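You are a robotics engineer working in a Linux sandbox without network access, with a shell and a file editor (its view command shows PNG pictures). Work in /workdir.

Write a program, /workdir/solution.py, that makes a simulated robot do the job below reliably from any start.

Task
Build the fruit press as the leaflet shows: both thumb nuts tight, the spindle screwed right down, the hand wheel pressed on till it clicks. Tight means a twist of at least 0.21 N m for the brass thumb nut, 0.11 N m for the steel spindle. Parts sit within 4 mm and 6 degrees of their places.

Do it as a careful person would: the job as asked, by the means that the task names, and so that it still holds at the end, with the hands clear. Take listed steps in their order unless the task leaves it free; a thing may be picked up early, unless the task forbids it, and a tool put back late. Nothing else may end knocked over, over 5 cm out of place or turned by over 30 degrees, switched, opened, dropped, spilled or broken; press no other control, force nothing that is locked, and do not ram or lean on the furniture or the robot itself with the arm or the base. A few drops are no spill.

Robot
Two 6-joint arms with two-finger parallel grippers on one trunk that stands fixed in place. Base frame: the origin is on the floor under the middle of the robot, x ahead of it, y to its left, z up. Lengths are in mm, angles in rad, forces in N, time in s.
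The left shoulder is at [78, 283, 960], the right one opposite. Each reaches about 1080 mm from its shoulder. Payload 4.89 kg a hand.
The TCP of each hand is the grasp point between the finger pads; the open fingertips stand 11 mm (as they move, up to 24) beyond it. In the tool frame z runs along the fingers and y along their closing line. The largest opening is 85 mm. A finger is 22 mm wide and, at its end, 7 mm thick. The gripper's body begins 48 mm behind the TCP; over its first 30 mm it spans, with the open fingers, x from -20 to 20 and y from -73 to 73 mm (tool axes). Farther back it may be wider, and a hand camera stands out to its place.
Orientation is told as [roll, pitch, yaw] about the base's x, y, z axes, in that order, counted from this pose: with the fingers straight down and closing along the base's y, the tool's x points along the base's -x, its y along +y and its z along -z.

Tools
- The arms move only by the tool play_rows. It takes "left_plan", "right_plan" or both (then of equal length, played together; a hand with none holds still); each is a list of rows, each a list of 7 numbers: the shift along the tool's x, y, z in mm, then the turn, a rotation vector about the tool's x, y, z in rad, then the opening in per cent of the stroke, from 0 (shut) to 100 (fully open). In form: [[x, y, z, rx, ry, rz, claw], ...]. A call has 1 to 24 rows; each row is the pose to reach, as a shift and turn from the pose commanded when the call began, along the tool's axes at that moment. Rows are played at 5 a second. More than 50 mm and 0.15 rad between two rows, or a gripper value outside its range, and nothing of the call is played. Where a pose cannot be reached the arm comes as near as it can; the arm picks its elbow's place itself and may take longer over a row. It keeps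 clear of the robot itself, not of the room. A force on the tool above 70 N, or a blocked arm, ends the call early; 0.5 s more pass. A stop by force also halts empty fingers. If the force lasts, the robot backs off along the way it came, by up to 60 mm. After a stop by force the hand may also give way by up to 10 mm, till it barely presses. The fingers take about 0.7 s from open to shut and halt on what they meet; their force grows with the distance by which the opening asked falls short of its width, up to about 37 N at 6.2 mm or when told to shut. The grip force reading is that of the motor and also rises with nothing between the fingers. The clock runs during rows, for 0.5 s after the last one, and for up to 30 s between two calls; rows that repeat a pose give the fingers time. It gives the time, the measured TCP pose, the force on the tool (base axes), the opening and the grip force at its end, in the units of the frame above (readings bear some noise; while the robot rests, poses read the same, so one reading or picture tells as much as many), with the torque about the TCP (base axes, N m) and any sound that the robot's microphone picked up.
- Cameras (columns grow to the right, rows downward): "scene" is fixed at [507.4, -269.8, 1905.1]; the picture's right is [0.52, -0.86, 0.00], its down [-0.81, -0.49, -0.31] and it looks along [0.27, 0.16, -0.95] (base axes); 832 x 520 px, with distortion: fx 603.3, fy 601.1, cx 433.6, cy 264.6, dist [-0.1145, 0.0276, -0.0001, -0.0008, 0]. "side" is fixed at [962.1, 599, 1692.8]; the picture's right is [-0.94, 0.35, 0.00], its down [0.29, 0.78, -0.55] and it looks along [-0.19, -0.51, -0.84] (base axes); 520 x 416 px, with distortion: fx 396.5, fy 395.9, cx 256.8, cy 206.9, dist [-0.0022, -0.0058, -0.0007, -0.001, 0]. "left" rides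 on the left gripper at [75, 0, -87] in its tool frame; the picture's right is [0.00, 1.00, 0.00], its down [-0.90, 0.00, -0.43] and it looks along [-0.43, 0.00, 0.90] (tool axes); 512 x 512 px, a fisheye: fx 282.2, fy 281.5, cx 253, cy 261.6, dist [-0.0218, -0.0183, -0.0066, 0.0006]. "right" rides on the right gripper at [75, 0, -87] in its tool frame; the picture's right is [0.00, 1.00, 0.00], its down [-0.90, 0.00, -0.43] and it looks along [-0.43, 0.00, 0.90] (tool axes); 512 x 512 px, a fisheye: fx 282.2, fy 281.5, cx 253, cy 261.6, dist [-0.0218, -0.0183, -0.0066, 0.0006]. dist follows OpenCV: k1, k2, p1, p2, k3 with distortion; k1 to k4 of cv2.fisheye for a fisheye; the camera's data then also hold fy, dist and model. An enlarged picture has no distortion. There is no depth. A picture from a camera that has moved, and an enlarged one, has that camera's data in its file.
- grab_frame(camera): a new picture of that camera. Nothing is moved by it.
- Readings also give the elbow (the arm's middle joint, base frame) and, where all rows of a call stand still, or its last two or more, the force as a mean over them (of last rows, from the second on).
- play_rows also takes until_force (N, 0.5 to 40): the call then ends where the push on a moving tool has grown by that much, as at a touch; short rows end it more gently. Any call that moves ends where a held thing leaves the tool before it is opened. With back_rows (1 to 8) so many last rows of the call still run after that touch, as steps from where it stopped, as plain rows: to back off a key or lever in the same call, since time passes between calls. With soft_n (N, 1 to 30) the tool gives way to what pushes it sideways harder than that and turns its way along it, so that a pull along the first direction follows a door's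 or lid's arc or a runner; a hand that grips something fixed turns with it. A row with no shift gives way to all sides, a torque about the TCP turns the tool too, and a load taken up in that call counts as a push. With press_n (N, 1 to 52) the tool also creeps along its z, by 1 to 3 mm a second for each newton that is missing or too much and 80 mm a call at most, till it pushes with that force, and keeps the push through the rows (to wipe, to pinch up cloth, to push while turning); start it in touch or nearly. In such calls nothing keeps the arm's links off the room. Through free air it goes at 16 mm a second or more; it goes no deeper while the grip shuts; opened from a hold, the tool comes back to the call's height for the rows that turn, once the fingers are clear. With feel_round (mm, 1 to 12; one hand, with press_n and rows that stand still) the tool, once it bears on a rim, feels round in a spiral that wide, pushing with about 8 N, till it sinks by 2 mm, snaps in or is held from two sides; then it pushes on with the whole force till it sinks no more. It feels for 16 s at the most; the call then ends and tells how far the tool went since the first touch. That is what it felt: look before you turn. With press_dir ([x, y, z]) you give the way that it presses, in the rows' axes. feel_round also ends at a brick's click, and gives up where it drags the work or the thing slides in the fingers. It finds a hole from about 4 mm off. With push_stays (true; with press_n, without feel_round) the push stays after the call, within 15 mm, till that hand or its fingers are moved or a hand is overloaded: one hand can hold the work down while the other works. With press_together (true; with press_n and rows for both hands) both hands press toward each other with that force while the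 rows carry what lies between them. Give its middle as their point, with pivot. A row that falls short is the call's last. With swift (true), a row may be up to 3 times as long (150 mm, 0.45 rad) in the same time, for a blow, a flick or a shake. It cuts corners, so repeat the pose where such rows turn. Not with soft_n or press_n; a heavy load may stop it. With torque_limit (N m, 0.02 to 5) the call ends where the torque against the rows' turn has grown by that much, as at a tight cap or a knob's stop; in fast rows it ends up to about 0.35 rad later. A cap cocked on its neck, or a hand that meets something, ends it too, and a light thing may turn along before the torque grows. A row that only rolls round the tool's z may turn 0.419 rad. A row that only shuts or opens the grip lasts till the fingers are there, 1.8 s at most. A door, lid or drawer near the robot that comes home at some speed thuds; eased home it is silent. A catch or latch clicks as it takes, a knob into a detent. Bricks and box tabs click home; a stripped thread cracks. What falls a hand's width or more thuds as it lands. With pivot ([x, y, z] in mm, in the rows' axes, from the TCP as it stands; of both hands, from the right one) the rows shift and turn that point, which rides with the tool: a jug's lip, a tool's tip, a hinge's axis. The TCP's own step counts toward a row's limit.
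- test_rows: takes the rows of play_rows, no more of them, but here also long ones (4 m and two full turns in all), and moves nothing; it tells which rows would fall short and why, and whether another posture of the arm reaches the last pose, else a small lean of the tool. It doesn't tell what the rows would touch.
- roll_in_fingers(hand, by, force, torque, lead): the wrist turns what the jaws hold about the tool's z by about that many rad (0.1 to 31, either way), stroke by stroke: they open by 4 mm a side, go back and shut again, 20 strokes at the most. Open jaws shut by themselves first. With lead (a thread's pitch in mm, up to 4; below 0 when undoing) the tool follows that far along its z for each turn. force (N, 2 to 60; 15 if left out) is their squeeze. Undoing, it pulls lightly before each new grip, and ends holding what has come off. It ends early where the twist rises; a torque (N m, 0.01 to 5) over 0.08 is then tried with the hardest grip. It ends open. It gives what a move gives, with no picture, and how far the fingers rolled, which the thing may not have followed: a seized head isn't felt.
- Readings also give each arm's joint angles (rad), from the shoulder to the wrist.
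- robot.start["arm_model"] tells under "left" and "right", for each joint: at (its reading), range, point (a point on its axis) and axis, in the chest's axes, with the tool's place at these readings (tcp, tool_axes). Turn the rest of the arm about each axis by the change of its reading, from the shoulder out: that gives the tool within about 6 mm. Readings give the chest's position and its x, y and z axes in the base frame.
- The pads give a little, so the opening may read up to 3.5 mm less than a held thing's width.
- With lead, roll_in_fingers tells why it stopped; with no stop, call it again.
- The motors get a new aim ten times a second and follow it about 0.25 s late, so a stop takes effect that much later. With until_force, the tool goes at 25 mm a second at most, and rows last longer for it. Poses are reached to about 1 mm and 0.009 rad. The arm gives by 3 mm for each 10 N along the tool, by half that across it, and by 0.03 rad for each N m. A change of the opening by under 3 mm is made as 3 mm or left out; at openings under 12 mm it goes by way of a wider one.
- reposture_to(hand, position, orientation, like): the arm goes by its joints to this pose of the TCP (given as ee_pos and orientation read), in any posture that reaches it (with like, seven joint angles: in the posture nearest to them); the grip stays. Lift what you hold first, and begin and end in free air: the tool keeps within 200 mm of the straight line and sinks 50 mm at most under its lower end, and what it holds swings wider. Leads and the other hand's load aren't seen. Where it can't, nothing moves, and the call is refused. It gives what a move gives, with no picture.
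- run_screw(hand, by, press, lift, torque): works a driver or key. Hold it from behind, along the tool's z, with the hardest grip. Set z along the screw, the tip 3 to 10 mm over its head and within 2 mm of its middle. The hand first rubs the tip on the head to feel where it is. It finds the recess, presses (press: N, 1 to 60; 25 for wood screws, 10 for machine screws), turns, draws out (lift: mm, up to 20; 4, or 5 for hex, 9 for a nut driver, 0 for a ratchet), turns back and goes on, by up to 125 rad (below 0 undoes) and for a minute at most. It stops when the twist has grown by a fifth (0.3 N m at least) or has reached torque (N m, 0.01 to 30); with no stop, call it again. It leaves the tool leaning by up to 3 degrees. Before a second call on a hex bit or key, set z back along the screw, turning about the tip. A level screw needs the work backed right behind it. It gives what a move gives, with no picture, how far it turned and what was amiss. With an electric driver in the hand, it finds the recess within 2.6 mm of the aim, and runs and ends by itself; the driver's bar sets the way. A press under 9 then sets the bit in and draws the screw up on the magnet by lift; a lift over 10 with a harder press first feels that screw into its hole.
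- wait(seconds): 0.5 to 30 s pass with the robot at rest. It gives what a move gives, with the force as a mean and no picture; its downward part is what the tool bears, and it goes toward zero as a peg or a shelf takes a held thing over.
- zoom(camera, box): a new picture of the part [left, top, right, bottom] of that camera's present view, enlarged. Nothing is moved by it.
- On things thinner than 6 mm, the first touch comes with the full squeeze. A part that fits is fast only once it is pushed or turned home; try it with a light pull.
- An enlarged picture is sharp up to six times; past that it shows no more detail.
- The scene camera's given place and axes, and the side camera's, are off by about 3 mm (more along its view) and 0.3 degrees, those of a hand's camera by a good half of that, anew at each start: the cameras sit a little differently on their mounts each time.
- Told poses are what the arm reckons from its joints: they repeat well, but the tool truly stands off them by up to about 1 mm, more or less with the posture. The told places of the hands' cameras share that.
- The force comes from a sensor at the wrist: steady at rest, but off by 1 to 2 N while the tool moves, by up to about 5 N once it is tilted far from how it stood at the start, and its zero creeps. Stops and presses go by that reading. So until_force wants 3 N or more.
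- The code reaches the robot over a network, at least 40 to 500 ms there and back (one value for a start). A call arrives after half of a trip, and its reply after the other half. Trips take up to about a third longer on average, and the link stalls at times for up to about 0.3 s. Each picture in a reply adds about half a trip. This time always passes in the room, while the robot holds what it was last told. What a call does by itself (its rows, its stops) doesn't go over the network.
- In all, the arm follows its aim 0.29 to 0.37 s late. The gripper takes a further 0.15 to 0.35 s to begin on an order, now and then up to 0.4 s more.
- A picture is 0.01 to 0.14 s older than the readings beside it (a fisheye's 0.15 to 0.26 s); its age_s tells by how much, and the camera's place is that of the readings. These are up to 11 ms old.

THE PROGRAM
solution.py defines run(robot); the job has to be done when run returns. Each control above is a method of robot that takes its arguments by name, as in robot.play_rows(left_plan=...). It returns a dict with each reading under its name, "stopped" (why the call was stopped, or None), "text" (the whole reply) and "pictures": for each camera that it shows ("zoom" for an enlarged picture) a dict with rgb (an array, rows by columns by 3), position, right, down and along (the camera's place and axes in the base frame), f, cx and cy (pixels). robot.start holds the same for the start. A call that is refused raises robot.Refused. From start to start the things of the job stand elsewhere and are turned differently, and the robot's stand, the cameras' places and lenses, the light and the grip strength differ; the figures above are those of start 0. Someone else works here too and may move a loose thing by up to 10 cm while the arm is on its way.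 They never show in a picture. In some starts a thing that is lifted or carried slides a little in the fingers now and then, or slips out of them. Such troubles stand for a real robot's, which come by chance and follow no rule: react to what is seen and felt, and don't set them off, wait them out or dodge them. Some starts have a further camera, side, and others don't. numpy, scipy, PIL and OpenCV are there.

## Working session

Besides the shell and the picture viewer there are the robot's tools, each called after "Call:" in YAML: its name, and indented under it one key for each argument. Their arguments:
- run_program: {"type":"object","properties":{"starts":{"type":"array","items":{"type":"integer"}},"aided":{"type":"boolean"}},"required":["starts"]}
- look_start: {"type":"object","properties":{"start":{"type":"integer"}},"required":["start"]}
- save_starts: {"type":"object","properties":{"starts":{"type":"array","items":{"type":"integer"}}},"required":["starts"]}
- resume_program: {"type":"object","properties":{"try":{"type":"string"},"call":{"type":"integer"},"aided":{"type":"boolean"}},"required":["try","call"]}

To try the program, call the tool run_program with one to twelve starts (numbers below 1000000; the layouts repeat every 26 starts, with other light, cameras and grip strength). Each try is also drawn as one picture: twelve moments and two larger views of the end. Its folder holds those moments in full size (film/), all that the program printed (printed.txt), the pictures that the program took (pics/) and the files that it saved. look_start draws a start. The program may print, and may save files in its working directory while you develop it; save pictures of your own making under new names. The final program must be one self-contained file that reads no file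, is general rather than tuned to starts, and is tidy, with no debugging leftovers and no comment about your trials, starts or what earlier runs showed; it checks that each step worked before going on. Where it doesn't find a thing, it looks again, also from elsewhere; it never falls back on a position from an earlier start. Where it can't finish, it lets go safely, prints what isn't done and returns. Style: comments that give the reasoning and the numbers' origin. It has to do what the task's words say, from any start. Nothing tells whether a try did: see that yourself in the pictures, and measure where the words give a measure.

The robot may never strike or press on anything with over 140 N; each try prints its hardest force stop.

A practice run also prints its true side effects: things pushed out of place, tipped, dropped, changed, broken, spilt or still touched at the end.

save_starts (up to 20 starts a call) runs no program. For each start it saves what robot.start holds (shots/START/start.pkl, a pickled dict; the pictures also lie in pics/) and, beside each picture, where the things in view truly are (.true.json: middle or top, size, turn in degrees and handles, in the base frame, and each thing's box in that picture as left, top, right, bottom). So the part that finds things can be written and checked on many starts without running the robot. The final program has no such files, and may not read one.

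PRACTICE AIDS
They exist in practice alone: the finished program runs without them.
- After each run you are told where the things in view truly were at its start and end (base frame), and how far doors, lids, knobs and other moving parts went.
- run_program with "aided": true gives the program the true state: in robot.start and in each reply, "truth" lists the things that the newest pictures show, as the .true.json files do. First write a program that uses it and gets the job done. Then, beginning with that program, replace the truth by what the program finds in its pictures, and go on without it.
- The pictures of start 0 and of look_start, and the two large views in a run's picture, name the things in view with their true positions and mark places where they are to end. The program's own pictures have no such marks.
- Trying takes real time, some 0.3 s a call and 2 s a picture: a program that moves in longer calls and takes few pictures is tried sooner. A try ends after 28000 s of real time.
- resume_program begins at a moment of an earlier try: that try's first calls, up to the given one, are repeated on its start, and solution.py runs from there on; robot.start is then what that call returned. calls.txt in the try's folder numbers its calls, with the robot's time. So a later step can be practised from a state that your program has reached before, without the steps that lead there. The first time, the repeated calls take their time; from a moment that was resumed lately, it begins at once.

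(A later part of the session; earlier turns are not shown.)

```bash
cd /workdir && cat src/10_base.py src/20_shapes.py
```

```text
"""Builds the fruit press of the leaflet with two arms.

The scene camera gives a plan of the table. Every grasp and every joint is then
measured from close by with the hand's own camera, by fitting the part's edges, and
is checked afterwards by touch and by another picture. Lengths are in mm, angles in
rad, forces in N. A pose is a 4 x 4 matrix; a part's frame has its origin under its
middle and z up. The parts' sizes were measured in the hand cameras' pictures.
"""
import collections
import copy
import dataclasses
import functools
import itertools
import types

import cv2
import numpy as np
from scipy.spatial import KDTree
from scipy.spatial.transform import Rotation

TABLE_Z = 740.0
X, Y, Z = np.eye(3)


class Trouble(Exception):
    """A step did not work; the message says what was seen or felt."""


# ---------------------------------------------------------------- poses

def pose(place=(0, 0, 0), turn=(0, 0, 0)):
    """The pose at a place, turned by a rotation vector."""
    T = np.eye(4)
    T[:3, :3] = cv2.Rodrigues(np.array(turn, float))[0]
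    T[:3, 3] = place
    return T


def upright(x, y, z, yaw=0.0):
    return pose((x, y, z), yaw * Z)


def inverse(T):
    return np.linalg.inv(T)


def carry(T, points):
    return np.asarray(points, float) @ T[:3, :3].T + T[:3, 3]


def shifted(T, by):
    """T moved along the base's axes."""
    return pose(by) @ T


def turn_of(T):
    return Rotation.from_matrix(T[:3, :3]).as_rotvec()


def yaw_of(T):
    return np.arctan2(T[1, 0] - T[0, 1], T[0, 0] + T[1, 1])


def tilt_of(T):
    return np.arccos(np.clip(T[2, 2], -1, 1))


def wrap(angle, period=2 * np.pi):
    return (angle + period / 2) % period - period / 2


def length(v):
    return np.linalg.norm(v, axis=-1)


def unit(v):
    return v / np.maximum(length(v), 1e-9)[..., None]


def apart(A, B):
    """The level distance between two poses."""
    return length(A[:2, 3] - B[:2, 3])


def heading(angle):
    return np.array([np.cos(angle), np.sin(angle), 0.0])


# ---------------------------------------------------------------- shapes

def rectangle(half_x, half_y):
    return np.array([[half_x, -half_y], [half_x, half_y], [-half_x, half_y], [-half_x, -half_y]])


def polygon(radius, sides):
    """A regular polygon with its corners on that radius and a side facing +x."""
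    angles = (np.arange(sides) - 0.5) * 2 * np.pi / sides
    return radius * np.c_[np.cos(angles), np.sin(angles)]


def octagon(to_flat):
    return polygon(to_flat / np.cos(np.pi / 8), 8)


class Shape:
    """A thing's edges, to find it in pictures, and its convex solids, to keep clear of it.

    An edge sample holds a point, its tangent, the normals of the two faces that meet
    there, and whether it shows as a crease when both faces are in view. Otherwise it
    counts only where it is the outline.
    """

    def __init__(self, period=0.0, samples=4, slop=0.35):
        self.period = period            # it looks the same after this turn; 0: it is round
        self.samples = samples          # the fewest on a straight edge
        self.slop = slop                # how far from their places its edges may show, as the light falls
        self.edges = np.zeros((0, 13))
        self.rods = []                  # cylinders: their outline depends on the viewpoint
        self.planes = np.zeros((0, 4))
        self.starts = []                # each solid's first plane
        self.corners = []               # each solid's corners
        self.skin = np.zeros((0, 3))    # points all over the solids

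    def sweep(self, outline, profile, at=np.eye(4), creases=(), step=4.0):
        """Edges of a profile of (outward, z) swept round a polygon, or round the z axis.

        The profile runs anticlockwise round the material; creases are its indices.
        """
        profile = np.array(profile, float)
        along = unit(np.diff(profile, axis=0))
        faces = np.c_[along[:, 1], -along[:, 0]]
        for i, (out, z) in enumerate(profile[1:-1], 1):
            if outline is None:
                angles = np.linspace(0, 2 * np.pi, max(14, int(2 * np.pi * out / step)), endpoint=False)
                normal = np.array([heading(a) for a in angles])
                points = normal * out + z * Z
                if abs(along[i, 0]) < 1e-6 and profile[i + 1, 1] - z > 6:
                    self.rods.append((carry(at, [z * Z, profile[i + 1, 1] * Z]), out))
            else:
                corners = np.c_[outline, np.zeros(len(outline))]
                sides = np.cross(unit(np.roll(corners, -1, 0) - corners), Z)
                before = np.roll(sides, 1, 0)
                corners = corners + out * (sides + before) / (1 + (sides * before).sum(1))[:, None] + z * Z
                runs = [self._run(a, b, step) for a, b in zip(corners, np.roll(corners, -1, 0))]
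                points = np.vstack(runs)
                normal = np.repeat(sides, [len(run) for run in runs], 0)
                rise = profile[i + 1, 1] - z
                if abs(along[i, 0]) < 1e-6 and rise > 10:
                    for corner, a, b in zip(corners, sides, before):
                        self._add(at, self._run(corner, corner + rise * Z, step), Z, a, b, False)
            a, b = (normal * face[0] + Z * face[1] for face in faces[i - 1:i + 1])
            self._add(at, points, np.cross(Z, normal), a, b, i in creases)
        return self

    def line(self, start, end, step=4.0):
        """An edge that shows from anywhere above."""
        start, end = np.array(start, float), np.array(end, float)
        self._add(np.eye(4), self._run(start, end, step), unit(end - start), Z, Z, True)
        return self

    def _run(self, a, b, step):
        count = max(self.samples, int(length(b - a) / step))
        return a + (b - a) * ((np.arange(count) + 1) / (count + 1))[:, None]

    def _add(self, at, points, tangent, a, b, crease):
        ways = [np.broadcast_to(v, points.shape) @ at[:3, :3].T for v in (tangent, a, b)]
        self.edges = np.vstack([self.edges, np.c_[(carry(at, points), *ways, np.full(len(points), crease))]])

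    def solid(self, outline, low, high, at=np.eye(4), step=5.0):
        """An upright prism on a convex polygon."""
        corners = np.c_[outline, np.zeros(len(outline))]
        ahead = np.roll(corners, -1, 0)
        normals = np.vstack([np.cross(unit(ahead - corners), Z), Z, -Z]) @ at[:3, :3].T
        anchors = carry(at, np.vstack([corners, high * Z, low * Z]))
        self.starts.append(len(self.planes))
        self.corners.append(carry(at, np.vstack([corners + low * Z, corners + high * Z])))
        self.planes = np.vstack([self.planes, np.c_[normals, -(normals * anchors).sum(1)]])
        rim = np.vstack([np.linspace(a, b, int(length(b - a) / step) + 1, endpoint=False)
                         for a, b in zip(corners, ahead)])
        middle = corners.mean(0)
        depth = int(length(rim - middle).min() / step) + 1
        skin = [rim + z * Z for z in np.linspace(low, high, int((high - low) / step) + 2)]
        skin += [(middle + (rim - middle) * k / depth + z * Z)[::max(1, depth // max(k, 1))]
                 for k in range(depth) for z in (low, high)]
        self.skin = np.vstack([self.skin, carry(at, np.vstack(skin))])
        self.bounds = self.skin.min(0), self.skin.max(0)
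        self.hull = np.array(list(itertools.product(*zip(*self.bounds))))
        return self

    def box(self, xs, ys, zs, step=5.0):
        outline = rectangle(abs(xs[1] - xs[0]) / 2, abs(ys[1] - ys[0]) / 2) + [np.mean(xs), np.mean(ys)]
        return self.solid(outline, min(zs), max(zs), step=step)

    def wall(self, inner, outer, low, high, sides):
        """A ring of prisms, with these distances from the axis to its flats."""
        half = np.tan(np.pi / sides)
        piece = np.array([[inner, -inner * half], [outer, -outer * half], [outer, outer * half], [inner, inner * half]])
        for k in range(sides):
            self.solid(piece, low, high, upright(0, 0, 0, 2 * np.pi * k / sides), step=8.0)
        return self

    def distance(self, points, limit):
        """How near the points (in the shape's frame) come to the solids, up to limit."""
        points = points[((points > self.bounds[0] - limit) & (points < self.bounds[1] + limit)).all(1)]
        if not len(points):
            return limit
        heights = self.planes[:, :3] @ points.T + self.planes[:, 3:]
        return min(limit, np.maximum.reduceat(heights, self.starts).min())

    def hides(self, points, eye, skin):
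        """Which points the solids, grown by skin, hide from the eye (all in the shape's frame)."""
        if not self.starts:
            return np.zeros(len(points), bool)
        height = self.planes[:, :3] @ points.T + self.planes[:, 3:] - skin
        slope = self.planes[:, :3] @ (eye - points).T
        crossing = -height / np.where(np.abs(slope) < 1e-9, 1e-9, slope)
        enters = np.maximum.reduceat(np.where(slope <= -1e-9, crossing, 0), self.starts)
        leaves = np.minimum.reduceat(np.where(slope > -1e-9, crossing, 1), self.starts)
        return (np.maximum(enters, 0) < np.minimum(leaves, 0.9)).any(0)     # short of the camera's own housing

    def outline(self, eye):
        """Points and tangents of the edges that face the eye (in the shape's frame)."""
        points, tangents, a, b = (self.edges[:, k:k + 3] for k in (0, 3, 6, 9))
        sight = unit(eye - points)
        front_a, front_b = (a * sight).sum(1) > 0, (b * sight).sum(1) > 0
        shown = (front_a != front_b) | (front_a & front_b & (self.edges[:, 12] > 0))
        points, tangents = [points[shown]], [tangents[shown]]
        for ends, radius in self.rods:
            axis = unit(ends[1] - ends[0])
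            across = np.cross(axis, eye - ends[0])
            if length(across) > 2.5 * radius:
                near = radius / length(across)
                for side in (1, -1):
                    out = side * np.sqrt(1 - near ** 2) * unit(across) + near * np.cross(unit(across), axis)
                    points.append(self._run(*ends, 1.2 + length(ends[1] - ends[0]) / 60) + radius * out)
                    tangents.append(np.tile(axis, (len(points[-1]), 1)))
        return np.vstack(points), np.vstack(tangents)


def slab(height, bevel=0.4, low=0.0, out=0.0):
    """The profile of a flat part with a bevelled top edge; its top's edge is index 3."""
    return [(out - 1, low), (out, low), (out, height - bevel), (out - bevel, height), (out - bevel - 1, height)]


def hole(radius, top):
    """The profile of a hole's mouth; its edge is index 1."""
    return [(radius + 1, top), (radius, top), (radius, top - 1)]


# Heights are counted from each part's own foot.
POST_X, SHOULDER, STUD_TOP = 85.0, 165.0, 199.0
FLOOR, BOSS = 36.0, 42.0                # the pan's floor and the octagon on it
RING_H, SLOT_R, SLOT_FLOOR = 16.0, 50.0, 3.0
STAVE_H, HOOP_H, HOOP_ROOF = 95.0, 14.0, 3.0
PLATE_H, BAR_H, BUSH_H, NUT_H, NUT_R = 104.0, 18.0, 21.0, 14.0, 14.65
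COLLAR_LOW, COLLAR_TOP, SPINDLE_H, COLLAR_R = 38.0, 54.0, 66.0, 12.9
WHEEL_H, BLOCK_H, BLOCK_HOLE = 22.0, 33.0, pose(6 * Z)
RACK_H, RACK_SLOTS = 20.0, [pose((0, y, 8)) for y in (-63, -21, 21, 63)]
TABLE_HALF = np.array([350.0, 600.0])


def pan_shape():
    """The posts stand on the x axis and the spout points along -y."""
    pan = Shape(2 * np.pi)
    pan.sweep(None, [(100, 30), (102.3, 31), (104.1, 47.6), (103.2, 48.8), (101, 48.8)], step=6)
    pan.edges = pan.edges[(np.abs(pan.edges[:, 0]) > 20) | (pan.edges[:, 1] > 0)]
    pan.sweep(octagon(40), [(0, FLOOR), (0, BOSS), (-1, BOSS)], creases=[1])
    for side in (1, -1):
        at = pose(side * POST_X * X)
        pan.sweep(None, [(6, 90), (7.5, 90), (7.5, SHOULDER), (6, SHOULDER)], at, creases=[2])
        pan.sweep(None, [(3, SHOULDER), (3.8, SHOULDER), (3.8, 196.5), (3, STUD_TOP), (2, STUD_TOP)], at, creases=[3])
        pan.solid(polygon(7.5, 12), FLOOR, SHOULDER, at).solid(polygon(3.8, 8), SHOULDER, STUD_TOP - 0.5, at)
        pan.line((side * 14, -106, 47), (side * 14, -126, 47))
    pan.edges = pan.edges[np.abs(pan.edges[:, 2] - 90) > 0.1]
    pan.line((-11, -126, FLOOR), (11, -126, FLOOR))
    pan.solid(polygon(102, 24), 30, FLOOR, step=12).solid(octagon(40), FLOOR, BOSS, step=12)
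    pan.solid(polygon(94, 16), 0, 30, step=12)      # round all the feet
    return pan.wall(100.3, 103, FLOOR, 48.5, 24).box((-14, 14), (-126, -102), (33, 47))


def ring_shape():
    ring = Shape(np.pi / 4)
    ring.sweep(octagon(50), [(0, 0), (9, 0), (9, RING_H), (-9, RING_H), (-9, 0), (0, 0)], creases=[2, 3])
    for k in range(8):
        ring.sweep(rectangle(5.45, 16.5), hole(0, RING_H), upright(0, 0, 0, k * np.pi / 4) @ pose(SLOT_R * X),
                   creases=[1], step=7)
    return ring.wall(41, 59, 0, RING_H, 8)


def stave_shape():
    """Seen edge-on, only its short edges tell where it is along its width, so they get many samples."""
    stave = Shape(np.pi, samples=14)
    profile = [(-3, 0), (-1.5, 0), (0, 1.5), (0, STAVE_H - 1.5), (-1.5, STAVE_H), (-3, STAVE_H)]
    stave.sweep(rectangle(15, 4), profile, creases=[3, 4], step=2.5)
    return stave.solid(rectangle(15, 4), 1.5, STAVE_H - 1.5).solid(rectangle(13.5, 2.5), 0, STAVE_H)


def hoop_shape():
    """Its outer wall mirrors the table and hardly shows; of its 1.2 mm bevels either edge may."""
    hoop = Shape(slop=0.9).sweep(None, [(59.5, 13), (59.5, HOOP_H), (43, HOOP_H), (43, 13)], creases=[1, 2])
    return hoop.sweep(None, [(42.3, 1), (42.3, 0), (44, 0)]).wall(42.6, 59.8, 0, HOOP_H - 0.5, 24)


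def plate_shape():
    plate = Shape().sweep(None, [(39, 0), (39.9, 0), (39.9, 13), (39, 13)], creases=[1, 2])
    plate.sweep(None, [(18, 16), (18, 16.8), (9, 20)], creases=[1])
    plate.sweep(None, [(10, 19), (9, 20), (9, PLATE_H - 1.5), (8, PLATE_H), (6, PLATE_H)], creases=[3])
    return plate.solid(polygon(40, 20), 0, 13, step=8).solid(polygon(9, 12), 13, PLATE_H - 0.5)


def bar_shape():
    bar = Shape(np.pi).sweep(rectangle(100, 14), slab(BAR_H), creases=[3])
    for side in (1, -1):
        bar.sweep(None, hole(4.8, BAR_H), pose(side * POST_X * X), creases=[1])
    bar.sweep(None, [(12, BAR_H), (12, BUSH_H), (7.3, BUSH_H), (6.3, BUSH_H - 1)], creases=[1, 2], step=2.5)
    return bar.solid(rectangle(100, 14), 0, BAR_H).solid(polygon(12, 12), BAR_H, BUSH_H)


def nut_shape():
    """A hub under a knurled disc."""
    profile = [(4.3, 1), (4.3, 0), (8, 0), (8, 4.5), (14, 4.5), (NUT_R, 5.2), (NUT_R, 13.3), (14.1, NUT_H),
               (4.3, NUT_H), (4.3, 13)]
    nut = Shape().sweep(None, profile, creases=[1, 2, 4, 7, 8], step=2)
    return nut.solid(polygon(14.5, 16), 5, NUT_H - 0.3).solid(polygon(8, 12), 0, 5)


def hub_shape():
    """Only the end of a nut's hub."""
    return Shape().sweep(None, [(6.7, 0), (7.7, 0), (7.7, 1)], creases=[1], step=1.5)


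def spindle_shape():
    """A plain tip, the thread, the collar, and the pin for the wheel."""
    spindle = Shape(slop=0.6).sweep(None, [(3, 0), (4.2, 0), (4.2, 1)], step=1.5)
    profile = [(6, COLLAR_LOW), (COLLAR_R, COLLAR_LOW), (COLLAR_R, COLLAR_TOP), (6, COLLAR_TOP)]
    spindle.sweep(None, profile, creases=[2], step=1.5)
    spindle.sweep(None, [(6, 65), (5, SPINDLE_H), (4, SPINDLE_H)], creases=[1], step=1.5)
    for radius, low, high in ((4.5, 1, 8), (5.7, 8, COLLAR_LOW), (6, COLLAR_TOP, SPINDLE_H - 1)):
        spindle.rods.append((np.array([low * Z, high * Z]), radius))
        spindle.solid(polygon(radius, 12), low, high)
    return spindle.solid(polygon(COLLAR_R, 16), COLLAR_LOW, COLLAR_TOP)


def wheel_shape():
    tube = [(37.2 + 4.7 * np.cos(a), 4.5 + 4.6 * np.sin(a)) for a in np.arange(-5, 14) * np.pi / 8]
    wheel = Shape(slop=0.6).sweep(None, tube)
    wheel.sweep(None, [(13, 9), (12.6, 10), (12.6, 20.2), (11.6, 21.8), (8, WHEEL_H + 0.5), (0, 23)], step=2.5)
    return wheel.wall(34.5, 39.8, 1.2, 7.8, 16).solid(polygon(12.4, 12), 0, 21).solid(polygon(34, 12), 4, 4.5, step=10)


def block_shape():
    block = Shape(np.pi / 2).sweep(rectangle(25, 25), slab(BLOCK_H), creases=[3])
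    block.sweep(rectangle(7, 7), hole(0, BLOCK_H), creases=[1])
    return block.wall(7, 25, 0, BLOCK_H, 4)


def rack_shape(slots=()):
    rack = Shape(np.pi).sweep(rectangle(28.3, 85.6), slab(RACK_H), creases=[3])
    for slot in slots:
        rack.sweep(rectangle(15, 4), slab(STAVE_H, 1.5), slot, creases=[3]).solid(rectangle(15, 4), 0, STAVE_H - 1, slot)
    return rack.solid(rectangle(28.3, 85.6), 0, RACK_H, step=8)


def leaflet_shape():
    """The room taken by the leaflet's stand, with 12 mm to spare; the origin is its lower edge's middle."""
    return Shape().solid(np.array([[-14, 0], [220, 0], [138, 280]]), -222, 222, pose(turn=X * np.pi / 2), step=40)


def print_shape():
    """The leaflet's edges and the lines between its 4 x 3 panels. It faces -x and leans back by 28 degrees."""
    sheet, up = Shape(2 * np.pi), unit(np.array([142.0, 0, 264]))
    for height in (0, 88, 177, 266, 300):
        sheet.line(height * up - 205 * Y, height * up + 205 * Y, step=10)
    for y in (-209, -101, 0, 101, 209):
        sheet.line(y * Y, y * Y + 266 * up, step=8)
    return sheet


def table_shape():
    """Only its four edges."""
    table = Shape(np.pi)
    corners = np.c_[rectangle(*TABLE_HALF), np.zeros(4)]
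    for k, (start, end) in enumerate(zip(corners, np.roll(corners, -1, 0))):
        table.corners.append(np.array([start, end, start * 1.02 - 30 * Z, end * 1.02 - 30 * Z]))
        if k:                           # the far edge meets the wall and hardly shows
            table.line(start, end, step=10)
    return table


SHAPES = {"pan": pan_shape(), "ring": ring_shape(), "stave": stave_shape(), "hoop": hoop_shape(),
          "plate": plate_shape(), "bar": bar_shape(), "nut": nut_shape(), "spindle": spindle_shape(),
          "wheel": wheel_shape(), "block": block_shape(), "rack": rack_shape(), "leaflet": leaflet_shape(),
          "full rack": rack_shape(RACK_SLOTS), "hub": hub_shape(), "print": print_shape(), "table": table_shape()}


# ---------------------------------------------------------------- the gripper, in tool axes

FULL_GAP = 85.3
CAMERA = pose((75, 0, -87))
CAMERA[:3, :3] = np.array([[0, 1, 0], [-0.9026, 0, -0.4305], [-0.4305, 0, 0.9026]]).T


def fingertip(gap):
    """How far the tips stand beyond the TCP: they swing on 57.5 mm links, from 11 mm when open."""
    return np.sqrt(57.5 ** 2 - (gap / 2 - 5.5) ** 2) - 32.9


GRIPPERS = {}


def gripper_shape(gap):
    """The hand with its camera at this opening; its edges are those of the pads."""
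    gap = min(round(gap), FULL_GAP) if gap < FULL_GAP - 0.5 else FULL_GAP
    if gap not in GRIPPERS:
        g, t = gap / 2, fingertip(gap)
        hand = Shape()
        for s in (1, -1):
            hand.box((-11, 11), (s * g, s * (g + 7)), (t - 37.5, t), step=4)
            hand.box((-7.5, 7.5), (s * (g + 7), s * (g + 13.5)), (t - 40, t - 6))
            hand.box((-16, 16), (s * (g + 1), s * (g + 14)), (t - 56, t - 39), step=6)
            elbow = np.array([s * (57 + 0.22 * g), -65 - 0.45 * g])
            links = ((s * (g + 14), t - 46), (s * (g + 27), t - 50), 13.5), \
                    ((s * (g + 27), t - 50), elbow, 13.5), ((s * (g + 7), t - 52), (s * 13, -80), 19.5)
            for start, end, half in links:
                start, end = np.array(start), np.array(end)
                way = unit(end - start)
                axes = np.array([way, [-way[1], way[0]]])
                outline = rectangle(length(end - start) / 2 + 3, 7) @ axes + (start + end) / 2
                hand.solid(outline, -half, half, pose(turn=np.ones(3) * 2 * np.pi / 27 ** 0.5), step=6)
        hand.box((-15, 15), (-24, 24), (-80, -48), step=7).box((-20, 20), (-44, 44), (-95, -62), step=7)
        hand.solid(polygon(39, 16), -200, -95, step=9).box((-56, -31), (-18, 18), (-120, -80), step=7)
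        hand.solid(rectangle(16, 15), -27, -1, CAMERA, step=7).box((35, 70), (-8, 8), (-124, -100), step=8)
        GRIPPERS[gap] = hand
    return GRIPPERS[gap]


def pads_shape():
    """The open pads' edges that the hand's camera sees: a gauge for how it sits on its mount."""
    pads, g, t = Shape(), FULL_GAP / 2, fingertip(FULL_GAP)
    for s in (1, -1):
        for start, end in (((-11, g, t - 36), (-11, g, t - 5)), ((-6, g, t), (6, g, t)),
                           ((11, g + 1.25, t - 37), (11, g + 1.25, t - 5)),
                           ((11, g + 6.6, t - 37), (11, g + 6.6, t - 5)),
                           ((11, g + 1.3, t - 37.2), (11, g + 6.6, t - 37.2)),
                           ((9.8, g, t - 1.2), (9.8, g + 6.6, t - 1.2))):
            pads.line(np.array(start) * [1, s, 1], np.array(end) * [1, s, 1], step=1.2)
    pads.edges[:, 6:12] = np.tile(-Z, 2)
    return pads
```

```bash
cd /workdir && cat src/30_vision.py src/40_arm.py
```

```text
# ---------------------------------------------------------------- pictures

def sample(image, pixels):
    """Bilinear values at pixels (... x 2); zero outside the image."""
    flat = np.clip(pixels, -1e4, 1e4).reshape(-1, 2).astype(np.float32)
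    padded = np.resize(flat, (len(flat) // 512 + 1, 512, 2))
    values = cv2.remap(image, padded, None, cv2.INTER_LINEAR)
    return values.reshape(-1, *image.shape[2:])[:len(flat)].reshape(*pixels.shape[:-1], *image.shape[2:])


def edge_field(image, blur, faint=1.2):
    """Per pixel (cos, sin) of twice the edge's direction, fading out under a slope of faint.

    All clear edges count alike, so that neither the light nor the colours matter.
    """
    dx, dy = (cv2.Sobel(image, cv2.CV_32F, k, 1 - k, scale=1 / 8) for k in (1, 0))
    xx, yy, xy = ((a * b).mean(2) for a, b in ((dx, dx), (dy, dy), (dx, dy)))
    power = xx + yy
    local = cv2.GaussianBlur(power, (0, 0), 2.5)    # dividing by it thins wide, soft edges
    field = np.dstack([xx - yy, 2 * xy]) / (0.6 * power + 0.4 * local + faint ** 2)[..., None]
    return cv2.GaussianBlur(field, (0, 0), blur)


def doubled(tangents):
    """What edge_field gives on edges that run along these 2-D tangents."""
    t = unit(tangents)
    return np.stack([t[..., 1] ** 2 - t[..., 0] ** 2, -2 * t[..., 0] * t[..., 1]], -1)


def camera_pose(picture):
    T = pose(picture["position"])
    T[:3, :3] = Rotation.from_matrix(np.array([picture[k] for k in ("right", "down", "along")]).T).as_matrix()
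    return T


def in_sight(shape, T, eye, others):
    """The edge points and tangents of a shape at T that neither it nor the others hide from the eye."""
    points, tangents = shape.outline(carry(inverse(T), eye))
    points, tangents = carry(T, points), tangents @ T[:3, :3].T
    for other, at, skin in [(shape, T, -0.45)] + [(*other, 0.8) for other in others]:
        shown = ~other.hides(carry(inverse(at), points), carry(inverse(at), eye), skin)
        points, tangents = points[shown], tangents[shown]
    return points, tangents


class View:
    """An undistorted picture with its camera; a hand's view also knows the tool's pose."""

    def __init__(self, rgb, camera, f, centre, known=None):
        self.rgb, self.f, self.centre = rgb, f, np.array(centre, float)
        self.camera, self.tool, self.blockers = camera, None, []
        self.known = np.ones(rgb.shape[:2], np.float32) if known is None else known
        # The root evens out the grain and the contrast between dark and bright places.
        self.image = cv2.GaussianBlur(16 * np.sqrt(rgb.astype(np.float32)), (0, 0), 0.8)
        self.fields = {}

    @property
    def eye(self):
        return self.camera[:3, 3]

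    def project(self, points):
        local = (points - self.eye) @ self.camera[:3, :3]
        return local[..., :2] / np.maximum(local[..., 2:], 1e-3) * self.f + self.centre

    def inside(self, pixels):
        return sample(self.known, pixels) > 0.99

    def pixel_size(self, point):
        return (point - self.eye) @ self.camera[:3, 2] / self.f

    def field(self, shrink):
        if shrink not in self.fields:
            small = cv2.resize(self.image, None, fx=1 / shrink, fy=1 / shrink, interpolation=cv2.INTER_AREA)
            self.fields[shrink] = edge_field(small, 0.8)
        return self.fields[shrink]

    def visible(self, shape, T, others=()):
        """The edge points and tangents of a shape at T that show in the picture."""
        points, tangents = in_sight(shape, T, self.eye, [*others, *self.blockers])
        inside = self.inside(self.project(points))
        return points[inside], tangents[inside]

    def weight(self, shape, T, others=()):
        """How much a match counts: in full if 60 % of the outline shows, for a few edges fit by chance."""
        return min(1, 0.4 + len(self.visible(shape, T, others)[0]) / len(shape.outline(carry(inverse(T), self.eye))[0]))

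    def oak(self):
        """How much each pixel looks like a stave (0 to 1).

        Against the table, which is what is bright, their green exceeds their blue by 0.15 to 0.25; a rack's by 0.06.
        """
        rgb = cv2.GaussianBlur(self.rgb.astype(np.float32), (0, 0), 1.0)
        _, green, blue = cv2.split(np.float32(rgb / (np.percentile(rgb[::4, ::4], 75, (0, 1)) + 1)))
        return np.clip(((green - blue) / np.sqrt(green + 0.05) - 0.08) / 0.06, 0, 1)

    def oak_share(self, T):
        """How much of a stave at T has the right colour; the straight edges of a rack match its outline too."""
        pixels = self.project(carry(T, [(x, 0, z) for x in (-10, 0, 10) for z in range(15, 90, 6)]))
        inside = self.inside(pixels)
        return (sample(self.oak, pixels) * inside).sum() / max(inside.sum(), 8)

    def without(self, others):
        """The same view with these shapes blanked out, so that they are not taken for something else."""
        view = copy.copy(self)
        view.known = self.known.copy()
        for shape, T in others:
            for corners in shape.corners:
                points = carry(T, corners)
                if ((points - self.eye) @ self.camera[:3, 2]).min() > 20:
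                    hull = cv2.convexHull(np.int32(self.project(points)))
                    cv2.fillConvexPoly(view.known, hull, 0)
                    cv2.polylines(view.known, [hull], True, 0, int(4 / self.pixel_size(points[0])) + 1)
        return view

    def plan(self, low, size, cell, z):
        """The picture laid flat on the plane at height z, with where it is known; rows run along y."""
        xs, ys = (low[k] + cell * np.arange(size[k]) for k in (0, 1))
        points = np.stack([*np.meshgrid(xs, ys), np.full(size[::-1], z)], -1)
        coarse = cell / self.pixel_size(points[size[1] // 2, size[0] // 2])
        image = cv2.GaussianBlur(self.image, (0, 0), coarse / 2.5) if coarse > 2 else self.image
        pixels = self.project(points)
        return sample(image, pixels), cv2.erode(np.uint8(self.inside(pixels)), np.ones((5, 5)))


def stitch(pictures):
    """One view from enlarged pictures of one camera; they share its axes, but not their exposure."""
    f = np.median([p["f"] for p in pictures])
    boxes = np.array([(np.array([[0, 0], p["rgb"].shape[1::-1]]) - [p["cx"], p["cy"]]) * f / p["f"] for p in pictures])
    centre = -boxes[:, 0].min(0)
    size = tuple(int(n) for n in boxes[:, 1].max(0) + centre)
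    total, weight = np.zeros((*size[::-1], 3), np.float32), np.zeros(size[::-1], np.float32)
    for p in pictures:
        scale = f / p["f"]
        warp = np.c_[scale * np.eye(2), centre - scale * np.array([p["cx"], p["cy"]])]
        ramps = [np.clip(np.minimum(np.arange(n), np.arange(n)[::-1]) - 2, 0, 40) for n in p["rgb"].shape[:2]]
        share = cv2.warpAffine(np.outer(*ramps).astype(np.float32), warp, size)
        tile = cv2.warpAffine(p["rgb"].astype(np.float32), warp, size)
        shared = (share > 0) & (weight > 0)
        if shared.sum() > 500:
            tile *= np.median(total[shared] / weight[shared, None] / np.maximum(tile[shared], 1), 0)
        total += tile * share[..., None]
        weight += share
    known = cv2.erode(np.float32(weight > 0), np.ones((7, 7)))
    return View(total / np.maximum(weight, 1e-6)[..., None], camera_pose(pictures[0]), f, centre, known)


# ---------------------------------------------------------------- finding shapes in pictures

def spot(view, shape, rest, low, high, yaws=None, cell=2.0, count=6):
    """Likely poses, best first, of a shape that lies as in rest anywhere between low and high.

    Its edges are matched, height by height, with the picture laid flat at that height.
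    """
    middle = np.r_[(np.array(low) + high) / 2, TABLE_Z]
    eye = carry(inverse(rest), Z * (view.eye[2] - TABLE_Z))
    points, tangents = shape.outline(eye)
    keep = ~shape.hides(points, eye, -0.45)
    points, tangents = carry(rest, points[keep]), tangents[keep] @ rest[:3, :3].T
    # Heights are lumped as far as the slant of the view allows: one cell of parallax.
    slant = (length(middle[:2] - view.eye[:2]) + length(np.subtract(high, low)) / 3) / (view.eye[2] - TABLE_Z)
    layers = np.round(points[:, 2] * slant / (2 * cell))
    half = int(length(points[:, :2]).max() / cell) + 2
    origin = np.array(low) - half * cell
    size = [cv2.getOptimalDFTSize(int((high[k] - low[k]) / cell) + 2 * half + 1) for k in (0, 1)]
    spectra = {}
    for layer in np.unique(layers):
        flat, known = view.plan(origin, size, cell, TABLE_Z + points[layers == layer, 2].mean())
        spectra[layer] = cv2.dft(edge_field(flat, 0.7, 2.5) * known[..., None])
    if yaws is None:
        period = shape.period if abs(rest[2, 2]) > 0.9 else 2 * np.pi
        yaws = np.linspace(0, period, int(period * half / 2.5) + 1, endpoint=False)
    span = tuple(slice(half, half + int((high[k] - low[k]) / cell) + 1) for k in (1, 0))
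    best = best_yaw = None
    for yaw in yaws:
        turn = upright(0, 0, 0, yaw)
        cells = np.round(carry(turn, points)[:, :2] / cell).astype(int)
        ways = doubled(carry(turn, tangents)[:, :2])
        total = 0
        for layer, spectrum in spectra.items():
            kernel, own = np.zeros_like(spectrum), layers == layer
            np.add.at(kernel, (cells[own, 1], cells[own, 0]), ways[own])
            total = total + cv2.mulSpectrums(spectrum, cv2.dft(kernel), 0, conjB=True)
        score = cv2.idft(total, flags=cv2.DFT_SCALE)[span][..., 0] / len(points)
        if best is None:
            best, best_yaw = score.copy(), np.full(score.shape, yaw)
        best_yaw[score > best] = yaw
        best = np.maximum(best, score)
    rows, columns = np.nonzero(best >= cv2.dilate(best, np.ones((7, 7))))
    order = np.argsort(-best[rows, columns])[:count]
    return [upright(low[0] + cell * c, low[1] + cell * r, TABLE_Z, best_yaw[r, c]) @ rest
            for r, c in zip(rows[order], columns[order])]


def spot_ribbed(view, shape, rest, low, high):
    """The likeliest pose of a ribbed steel shape that lies as in rest, and how much it stands out (0 to 1).

    Steel mirrors the table, so its outline may be faint. But ribs and highlights fill its silhouette
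    with fine detail, while the table and the shadows on it are smooth.
    """
    half = int(length(carry(rest, shape.hull)[:, :2]).max()) + 9        # all in cells of 1 mm
    size = [int(high[k] - low[k]) + 2 * half + 1 for k in (0, 1)]
    flat, known = view.plan(np.array(low) - half, size, 1.0, TABLE_Z + rest[2, 3])
    if not known.any():
        return None, 0.0
    detail = cv2.GaussianBlur(length(flat - cv2.GaussianBlur(flat, (0, 0), 1.0)) ** 2, (0, 0), 0.7)
    grain = np.median(detail[known > 0])
    busy = np.float32(known * detail / (detail + 3 * grain + 4))
    best = None, 0.0
    for yaw in np.radians(np.arange(0, 360, 5)):
        inside = np.zeros((2 * half + 1, 2 * half + 1), np.uint8)
        for corners in shape.corners:
            points = carry(upright(half, half, 0, yaw) @ rest, corners)[:, :2]
            cv2.fillConvexPoly(inside, cv2.convexHull(np.int32(16 * points)), 1, shift=4)
        away = cv2.distanceTransform(1 - inside, cv2.DIST_L2, 5)
        around = (away > 2.5) & (away < 8)
        kernel = np.float32(inside / inside.sum() - around / around.sum())
        _, score, _, (column, row) = cv2.minMaxLoc(cv2.matchTemplate(busy, kernel, cv2.TM_CCORR))
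        best = best_of([best, (upright(low[0] + column, low[1] + row, TABLE_Z, yaw) @ rest, score)])
    return best


def flows(view, points, frame):
    """Pixels that the points move per mm along, and per rad about, the frame's axes: n x 2 x 6."""
    axes, arms = frame[:3, :3].T, points - frame[:3, 3]
    moves = [np.broadcast_to(axis, points.shape) for axis in axes] + [np.cross(axis, arms) for axis in axes]
    pixels = view.project(points)
    return np.stack([(view.project(points + 1e-4 * move) - pixels) / 1e-4 for move in moves], -1)


def nudged(T, frame, change):
    return frame @ pose(change[:3], change[3:]) @ inverse(frame) @ T


def settle(view, shape, T, frame, spans, others, shrink=16):
    """The best match on a grid of shifts and turns of the frame, within spans; coarse at first, then finer."""
    points, tangents = view.visible(shape, T, others)
    if len(points) < 12:
        return T
    thin = slice(None, None, len(points) // 250 + 1)
    points, tangents = points[thin], tangents[thin]
    ways = doubled(view.project(points + 0.1 * tangents) - view.project(points))
    reach = np.sqrt((flows(view, points, frame) ** 2).sum(1).mean(0)) * spans      # in pixels
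    while shrink > 1 and np.prod(2 * np.floor(reach / (0.75 * shrink)) + 1) < 8000:
        shrink //= 2
    steps = np.floor(reach / (1.5 * shrink)).astype(int)
    grids = [np.arange(-n, n + 1) / max(n, 1) * span for n, span in zip(steps, spans)]
    shifts = np.array(list(itertools.product(*grids[:3]))) @ frame[:3, :3].T
    found = []
    for turn in itertools.product(*grids[3:]):
        turned = carry(nudged(np.eye(4), frame, np.r_[0, 0, 0, turn]), points)
        pixels = (view.project(turned + shifts[:, None]) + 0.5) / shrink - 0.5
        scores = (sample(view.field(shrink), pixels) * ways).sum(2).mean(1)
        found.append((scores.max(), np.r_[shifts[scores.argmax()] @ frame[:3, :3], turn]))
    T = nudged(T, frame, max(found, key=lambda pair: pair[0])[1])
    return T if shrink == 1 else settle(view, shape, T, frame, spans / np.maximum(steps, 1), others, shrink // 2)


def nearest_edges(view, points, tangents, reach):
    """Each point's normal in the picture, how far along it an edge lies, and how clear that is (0 to 1)."""
    pixels = view.project(points)
    along = unit(view.project(points + 0.1 * tangents) - pixels)
    normals = along[:, ::-1] * [1, -1]
    offsets = np.arange(-reach - 1, reach + 1.01, 0.5)
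    line = sum(sample(view.image, (pixels + k * along)[:, None] + offsets[:, None] * normals[:, None])
               for k in (-2, 0, 2)) / 3
    slope, offsets = length(line[:, 2:] - line[:, :-2]), offsets[1:-1]
    peak = (slope[:, 1:-1] >= slope[:, 2:]) & (slope[:, 1:-1] >= slope[:, :-2])
    k = np.argmax(peak * slope[:, 1:-1] * np.exp(-0.5 * (offsets[1:-1] / reach) ** 2), 1)
    n = np.arange(len(k))
    a, b, c = slope[n, k], slope[n, k + 1], slope[n, k + 2]
    offset = offsets[k + 1] + 0.25 * np.clip((a - c) / np.minimum(a - 2 * b + c, -1e-6), -2, 2)
    return normals, offset, peak[n, k] * b ** 2 / (b ** 2 + 16)


def fit(view, shape, T, spans, frame=None, others=()):
    """The pose near T that fits the picture best, and the share of its edges that were found.

    spans are how far it may be off: three shifts and three turns of the frame (its own if none).
    """
    spans = np.array(spans, float)
    frame = T if frame is None else frame
    start = T
    T = settle(view, shape, T, frame, spans, others)
    for reach in (5, 3, 2):
        points, tangents = view.visible(shape, T, others)
        if len(points) < 12:
            return start, 0.0
        normals, offset, clear = nearest_edges(view, points, tangents, reach)
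        slopes = np.einsum("ni,nik->nk", normals, flows(view, points, frame)) * spans
        moved = inverse(frame) @ T @ inverse(start) @ frame
        so_far = np.r_[moved[:3, 3], turn_of(moved)] / np.maximum(spans, 1e-9) * (spans > 0)
        change = np.zeros(6)
        for _ in range(6):
            # Neighbouring samples err together, so all of them count as 40, good to a pixel each.
            weight = clear / (1 + ((offset - slopes @ change) / (0.35 * reach)) ** 2) * min(1, 40 / len(points))
            change = np.linalg.solve(slopes.T * weight @ slopes + 4 * np.eye(6), slopes.T * weight @ offset - 4 * so_far)
        T = nudged(T, frame, change * spans)
    points, tangents = view.visible(shape, T, others)
    if len(points) < 12:
        return start, 0.0
    tolerance = max(1.2, shape.slop / view.pixel_size(T[:3, 3]))
    _, offset, clear = nearest_edges(view, points, tangents, max(5, int(2 * tolerance)))
    # An edge that is seen end-on has all its samples in one spot, and counts for little.
    broadside = np.minimum(0.3, length(np.cross(tangents, unit(points - view.eye))))
    return T, float(np.average(clear / (1 + (offset / tolerance) ** 4), weights=broadside + 1e-6))


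def best_of(fits):
    return max(fits, key=lambda entry: entry[1])


def refit(view, shape, T, spans, frame, others, rivals, doubt=0.0):
    """As fit. A fit that starts from one of the rival poses is believed only if it is clearly better.

    With doubt it has to be better by so much more where it is turned by 0.04 rad or over.
    """
    near = fit(view, shape, T, spans, frame, others)
    far = best_of(fit(view, shape, rival, spans, frame, others) for rival in rivals)
    for _ in range(2):      # a fit keeps somewhat near its start
        far = fit(view, shape, far[0], spans, frame, others)
    turned = min(1, length(turn_of(inverse(near[0]) @ far[0])) / 0.04)
    return far if far[1] > near[1] + 0.05 + doubt * turned else near


# ---------------------------------------------------------------- the arms

# Link lengths, from the joints' axes in robot.start["arm_model"].
UPPER_ARM, FOREARM, WRIST_SIDE, WRIST_LINK, TOOL_LENGTH = 425.0, 392.0, 127.0, 100.0, 242.0
ROLL_LIMIT = 3.0        # the last joint ends at 3.05
ROW_MM, ROW_RAD, MAX_ROWS = 40.0, 0.13, 20      # under play_rows' limits, and under half a turn a call


def tool_axes(facing, lean=0.0):
    """The tool turned so that its camera looks toward facing, the fingers leaning that way by lean."""
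    return pose(turn=facing * Z) @ pose(turn=-lean * Y) @ pose(turn=np.pi * Y)


class Arm:
    """One arm: what it reaches, how it moves, and its camera."""

    def __init__(self, robot, side):
        self.robot, self.side = robot, side
        self.sign = 1 if side == "left" else -1
        start = robot.start
        self.base = np.array(start["chest position"]) + start["arm_model"][side]["point"][0]
        self.lens = (start["pictures"].get(side) or robot.grab_frame(camera=side)["pictures"][side])
        self.mount = CAMERA
        self.bias, self.biases = np.zeros(3), []    # from the pose readings to the camera's steadier ones
        self.sag = 0.0                              # how much lower the tool truly is than it is told
        self.reply = start
        self.aim = self.measured                    # the commanded pose, from which rows are counted
        self.opening = self.gap
        self.adrift = False                         # a stop or a press has left the aim uncertain
        self.held, self.hold = None, None           # the thing in the fingers and its pose in tool axes
        self.slid = 0.0                             # how far it has slid there
        self.width = FULL_GAP - 10                  # of what the fingers last went for
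        self.parking = pose((340, self.sign * 560, 1050)) @ tool_axes(0)    # out of the cameras' way

    # -- readings

    @property
    def measured(self):
        T = pose(self.reply[self.side + "_ee_pos"] + self.bias - self.sag * Z)
        T[:3, :3] = Rotation.from_euler("xyz", self.reply[self.side + "_orientation"]).as_matrix() * [-1, 1, -1]
        return T

    @property
    def gap(self):
        return self.reply[self.side + "_finger_gap"]

    @property
    def grips(self):
        """Whether the fingers are shut on that width; the pads give by up to 3.5 mm."""
        return self.opening == 0 and -4 < self.gap - self.width < 2.5

    @property
    def force(self):
        return np.array(self.reply[self.side + "_wrist_force"])

    @property
    def torque(self):
        return np.array(self.reply[self.side + "_ft_torque"])

    # -- kinematics, in the posture the arms start in: elbow up, wrist ahead

    def _wrist(self, place, along):
        """The wrist's middle from the base, the normal of the arm's plane, and the last link's way."""
        wrist = place - TOOL_LENGTH * along - self.base
        swing = np.arctan2(wrist[1], wrist[0]) + self.sign * np.arcsin(min(1, WRIST_SIDE / length(wrist[:2])))
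        normal = heading(swing + np.pi / 2)
        return wrist, normal, unit(np.cross(along, normal))

    def roll(self, T):
        """The last joint's angle at this tool pose."""
        link = self._wrist(T[:3, 3], T[:3, 2])[2]
        return np.arctan2(T[:3, 1] @ link, -T[:3, 0] @ link)

    def spare(self, T):
        """By how many mm the arm is short of full stretch; below 0 where it cannot take the pose."""
        wrist, normal, link = self._wrist(T[:3, 3], T[:3, 2])
        stretch = length(wrist - WRIST_LINK * link + self.sign * WRIST_SIDE * normal)
        if abs(T[:3, 2] @ normal) > 0.92 or abs(self.roll(T)) > ROLL_LIMIT or stretch < 200:
            return -100.0
        return UPPER_ARM + FOREARM - stretch

    def joints(self, T):
        """Middles of the balls, 58 mm in radius, that cover the wrist and the end of the forearm."""
        wrist, normal, link = self._wrist(T[:3, 3], T[:3, 2])
        second = wrist - WRIST_LINK * link
        first = second + self.sign * WRIST_SIDE * normal
        stretch = min(length(first), UPPER_ARM + FOREARM - 1)
        bend = np.arccos((UPPER_ARM ** 2 + stretch ** 2 - FOREARM ** 2) / (2 * UPPER_ARM * stretch))
        elbow = carry(pose(turn=-bend * normal), UPPER_ARM * unit(first))
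        chain = [wrist, second, first, first + 0.6 * (elbow - first)]
        return self.base + np.vstack([np.linspace(a, b, 4) for a, b in zip(chain, chain[1:])])

    def between(self, A, B, mm=ROW_MM, rad=ROW_RAD):
        """Poses from A (left out) to B on a straight line, the last joint never passing its stop."""
        rolls = self.roll(A), self.roll(B)
        swing = np.arccos(np.clip(A[:3, 2] @ B[:3, 2], -1, 1))
        count = int(max(length(B[:3, 3] - A[:3, 3]) / mm, swing / rad, abs(rolls[1] - rolls[0]) / rad)) + 1
        while True:
            poses = [A]
            for s in np.arange(1, count) / count:
                T = pose(A[:3, 3] + s * (B[:3, 3] - A[:3, 3]))
                along = unit(A[:3, 2] + s * (B[:3, 2] - A[:3, 2]))
                link = self._wrist(T[:3, 3], along)[2]
                x = carry(pose(turn=(rolls[0] + s * (rolls[1] - rolls[0])) * along), -link)
                T[:3, :3] = np.c_[x, np.cross(along, x), along]
                poses.append(T)
            poses.append(B)
            if count > 150 or all(length(turn_of(inverse(a) @ b)) < 1.1 * rad for a, b in zip(poses, poses[1:])):
                return poses[1:]
            count += 1 + count // 4

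    def within_reach(self, T, spare=14.0):
        """T, drawn toward the arm's base as far as it has to be."""
        for _ in range(8):
            short = spare - self.spare(T)
            if short <= 0 or short > 100 + spare - 1e-6:
                break
            T = shifted(T, unit((self.base - T[:3, 3]) * [1, 1, 0]) * (short + 1))
        return T

    def farthest(self, T, way, most):
        """T shifted along a way by as much as the arm reaches, up to most."""
        steps = (shifted(T, by * way) for by in np.linspace(most, 0, int(most / 5) + 2))
        return next((step for step in steps if self.spare(step) > 5), T)

    # -- moving

    def rows(self, poses):
        steps = [inverse(self.aim) @ T for T in poses]
        share = float(np.clip(100 * self.opening / 85, 0, 100))
        return [[*map(float, step[:3, 3]), *map(float, turn_of(step)), share] for step in steps]

    def heard(self, reply, aim=None):
        """Takes in a reply; aim is the commanded pose if the call ran through freely."""
        self.reply = reply
        if aim is None:
            self.aim, self.adrift = self.measured, True
        else:
            self.aim = aim

    def play(self, poses, **options):
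        """Plays the poses as rows; gives why it stopped, or None."""
        for first in range(0, len(poses), MAX_ROWS):
            part = poses[first:first + MAX_ROWS]
            reply = self.robot.play_rows(**{self.side + "_plan": self.rows(part)}, **options)
            yielding = "press_n" in options or "soft_n" in options
            self.heard(reply, None if reply["stopped"] or yielding else part[-1])
            if reply["stopped"]:
                return reply["stopped"]
        return None

    def move(self, *goals, mm=ROW_MM, rad=ROW_RAD, **options):
        """Goes to the goals in turn. The arm lags by two rows, so it waits that long at each."""
        poses = [self.aim]
        for goal in goals:
            poses += self.between(poses[-1], goal, mm, rad) + [goal] * 2
        return self.play(poses[1:], **options)

    def free_move(self, *goals, **options):
        """A move through free air. The pose read at its end tells where the aim truly is."""
        stopped = self.move(*goals, **options)
        if stopped:
            raise Trouble(f"the {self.side} arm was stopped on its way: {stopped}")
        # A reading errs by 0.3 mm, so a sure aim takes over only a quarter of the difference.
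        miss = inverse(self.aim) @ self.measured
        share = 1.0 if self.adrift or length(miss[:3, 3]) > 1.5 else 0.25
        self.aim, self.adrift = self.aim @ pose(share * miss[:3, 3], share * turn_of(miss)), False

    def set_gap(self, opening, rows=4):
        self.opening = opening
        return self.play([self.aim] * rows)

    # -- its camera

    def look(self, groups, margin):
        """A view made of one enlarged picture for each group of points, with a margin round them."""
        view = self._view([self._zoom(carry(inverse(self.aim @ self.mount), points), margin) for points in groups])
        self.aim, self.adrift = view.tool, False    # moves are counted from where the picture was truly taken
        return view

    def _zoom(self, local, margin):
        off_axis = np.minimum(np.arctan2(length(local[:, :2]), local[:, 2]), 0.85)
        pixels = self.lens["f"] * off_axis[:, None] * unit(local[:, :2]) + [self.lens["cx"], self.lens["cy"]]
        border = self.lens["f"] * margin / length(local)[:, None]
        low, high = (pixels - border).min(0), (pixels + border).max(0)
        half = max(43, (high - low).max() / 2)      # past six times, a box of 86 pixels, a picture gains nothing
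        box = np.clip([(low + high) / 2 - half, (low + high) / 2 + half], 0, self.lens["rgb"].shape[1::-1])
        return self.robot.zoom(camera=self.side, box=[int(edge) for edge in box.ravel()])["pictures"]["zoom"]

    def _view(self, pictures):
        first = pictures[0]
        view = stitch(pictures) if len(pictures) > 1 else \
            View(first["rgb"], camera_pose(first), first["f"], (first["cx"], first["cy"]))
        told = view.camera @ inverse(CAMERA)
        view.tool = shifted(told, -self.sag * Z)
        view.camera = view.tool @ self.mount
        view.blockers = [(gripper_shape(self.gap), view.tool)]
        miss = told[:3, 3] - self.reply[self.side + "_ee_pos"]
        if length(miss) < 2.5:
            self.biases.append(miss)
            self.bias = np.median(self.biases, 0)
        return view

    def level(self, excess):
        """Takes in that a thing of known height showed this much too high: the arm is lower than it was thought."""
        excess = np.clip(self.sag + excess, -3, 3) - self.sag
        self.sag += excess
        self.aim = shifted(self.aim, -excess * Z)

    def calibrate(self):
        """The camera sits some 2 mm off its told place; its picture of the open pads tells how."""
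        pads = pads_shape()
        local = carry(inverse(CAMERA), pads.edges[:, :3])
        view = self._view([self._zoom(local[side * local[:, 0] > 0], 7.0) for side in (1, -1)])
        view.camera, view.blockers = CAMERA, []
        T, _ = fit(view, pads, np.eye(4), [6, 6, 6, 0, 0, 0])
        T, quality = fit(view, pads, T, [1.5, 1.5, 1.5, 0.004, 0.004, 0.004])
        if quality > 0.55:
            self.mount = inverse(T) @ CAMERA
        return quality > 0.55
```

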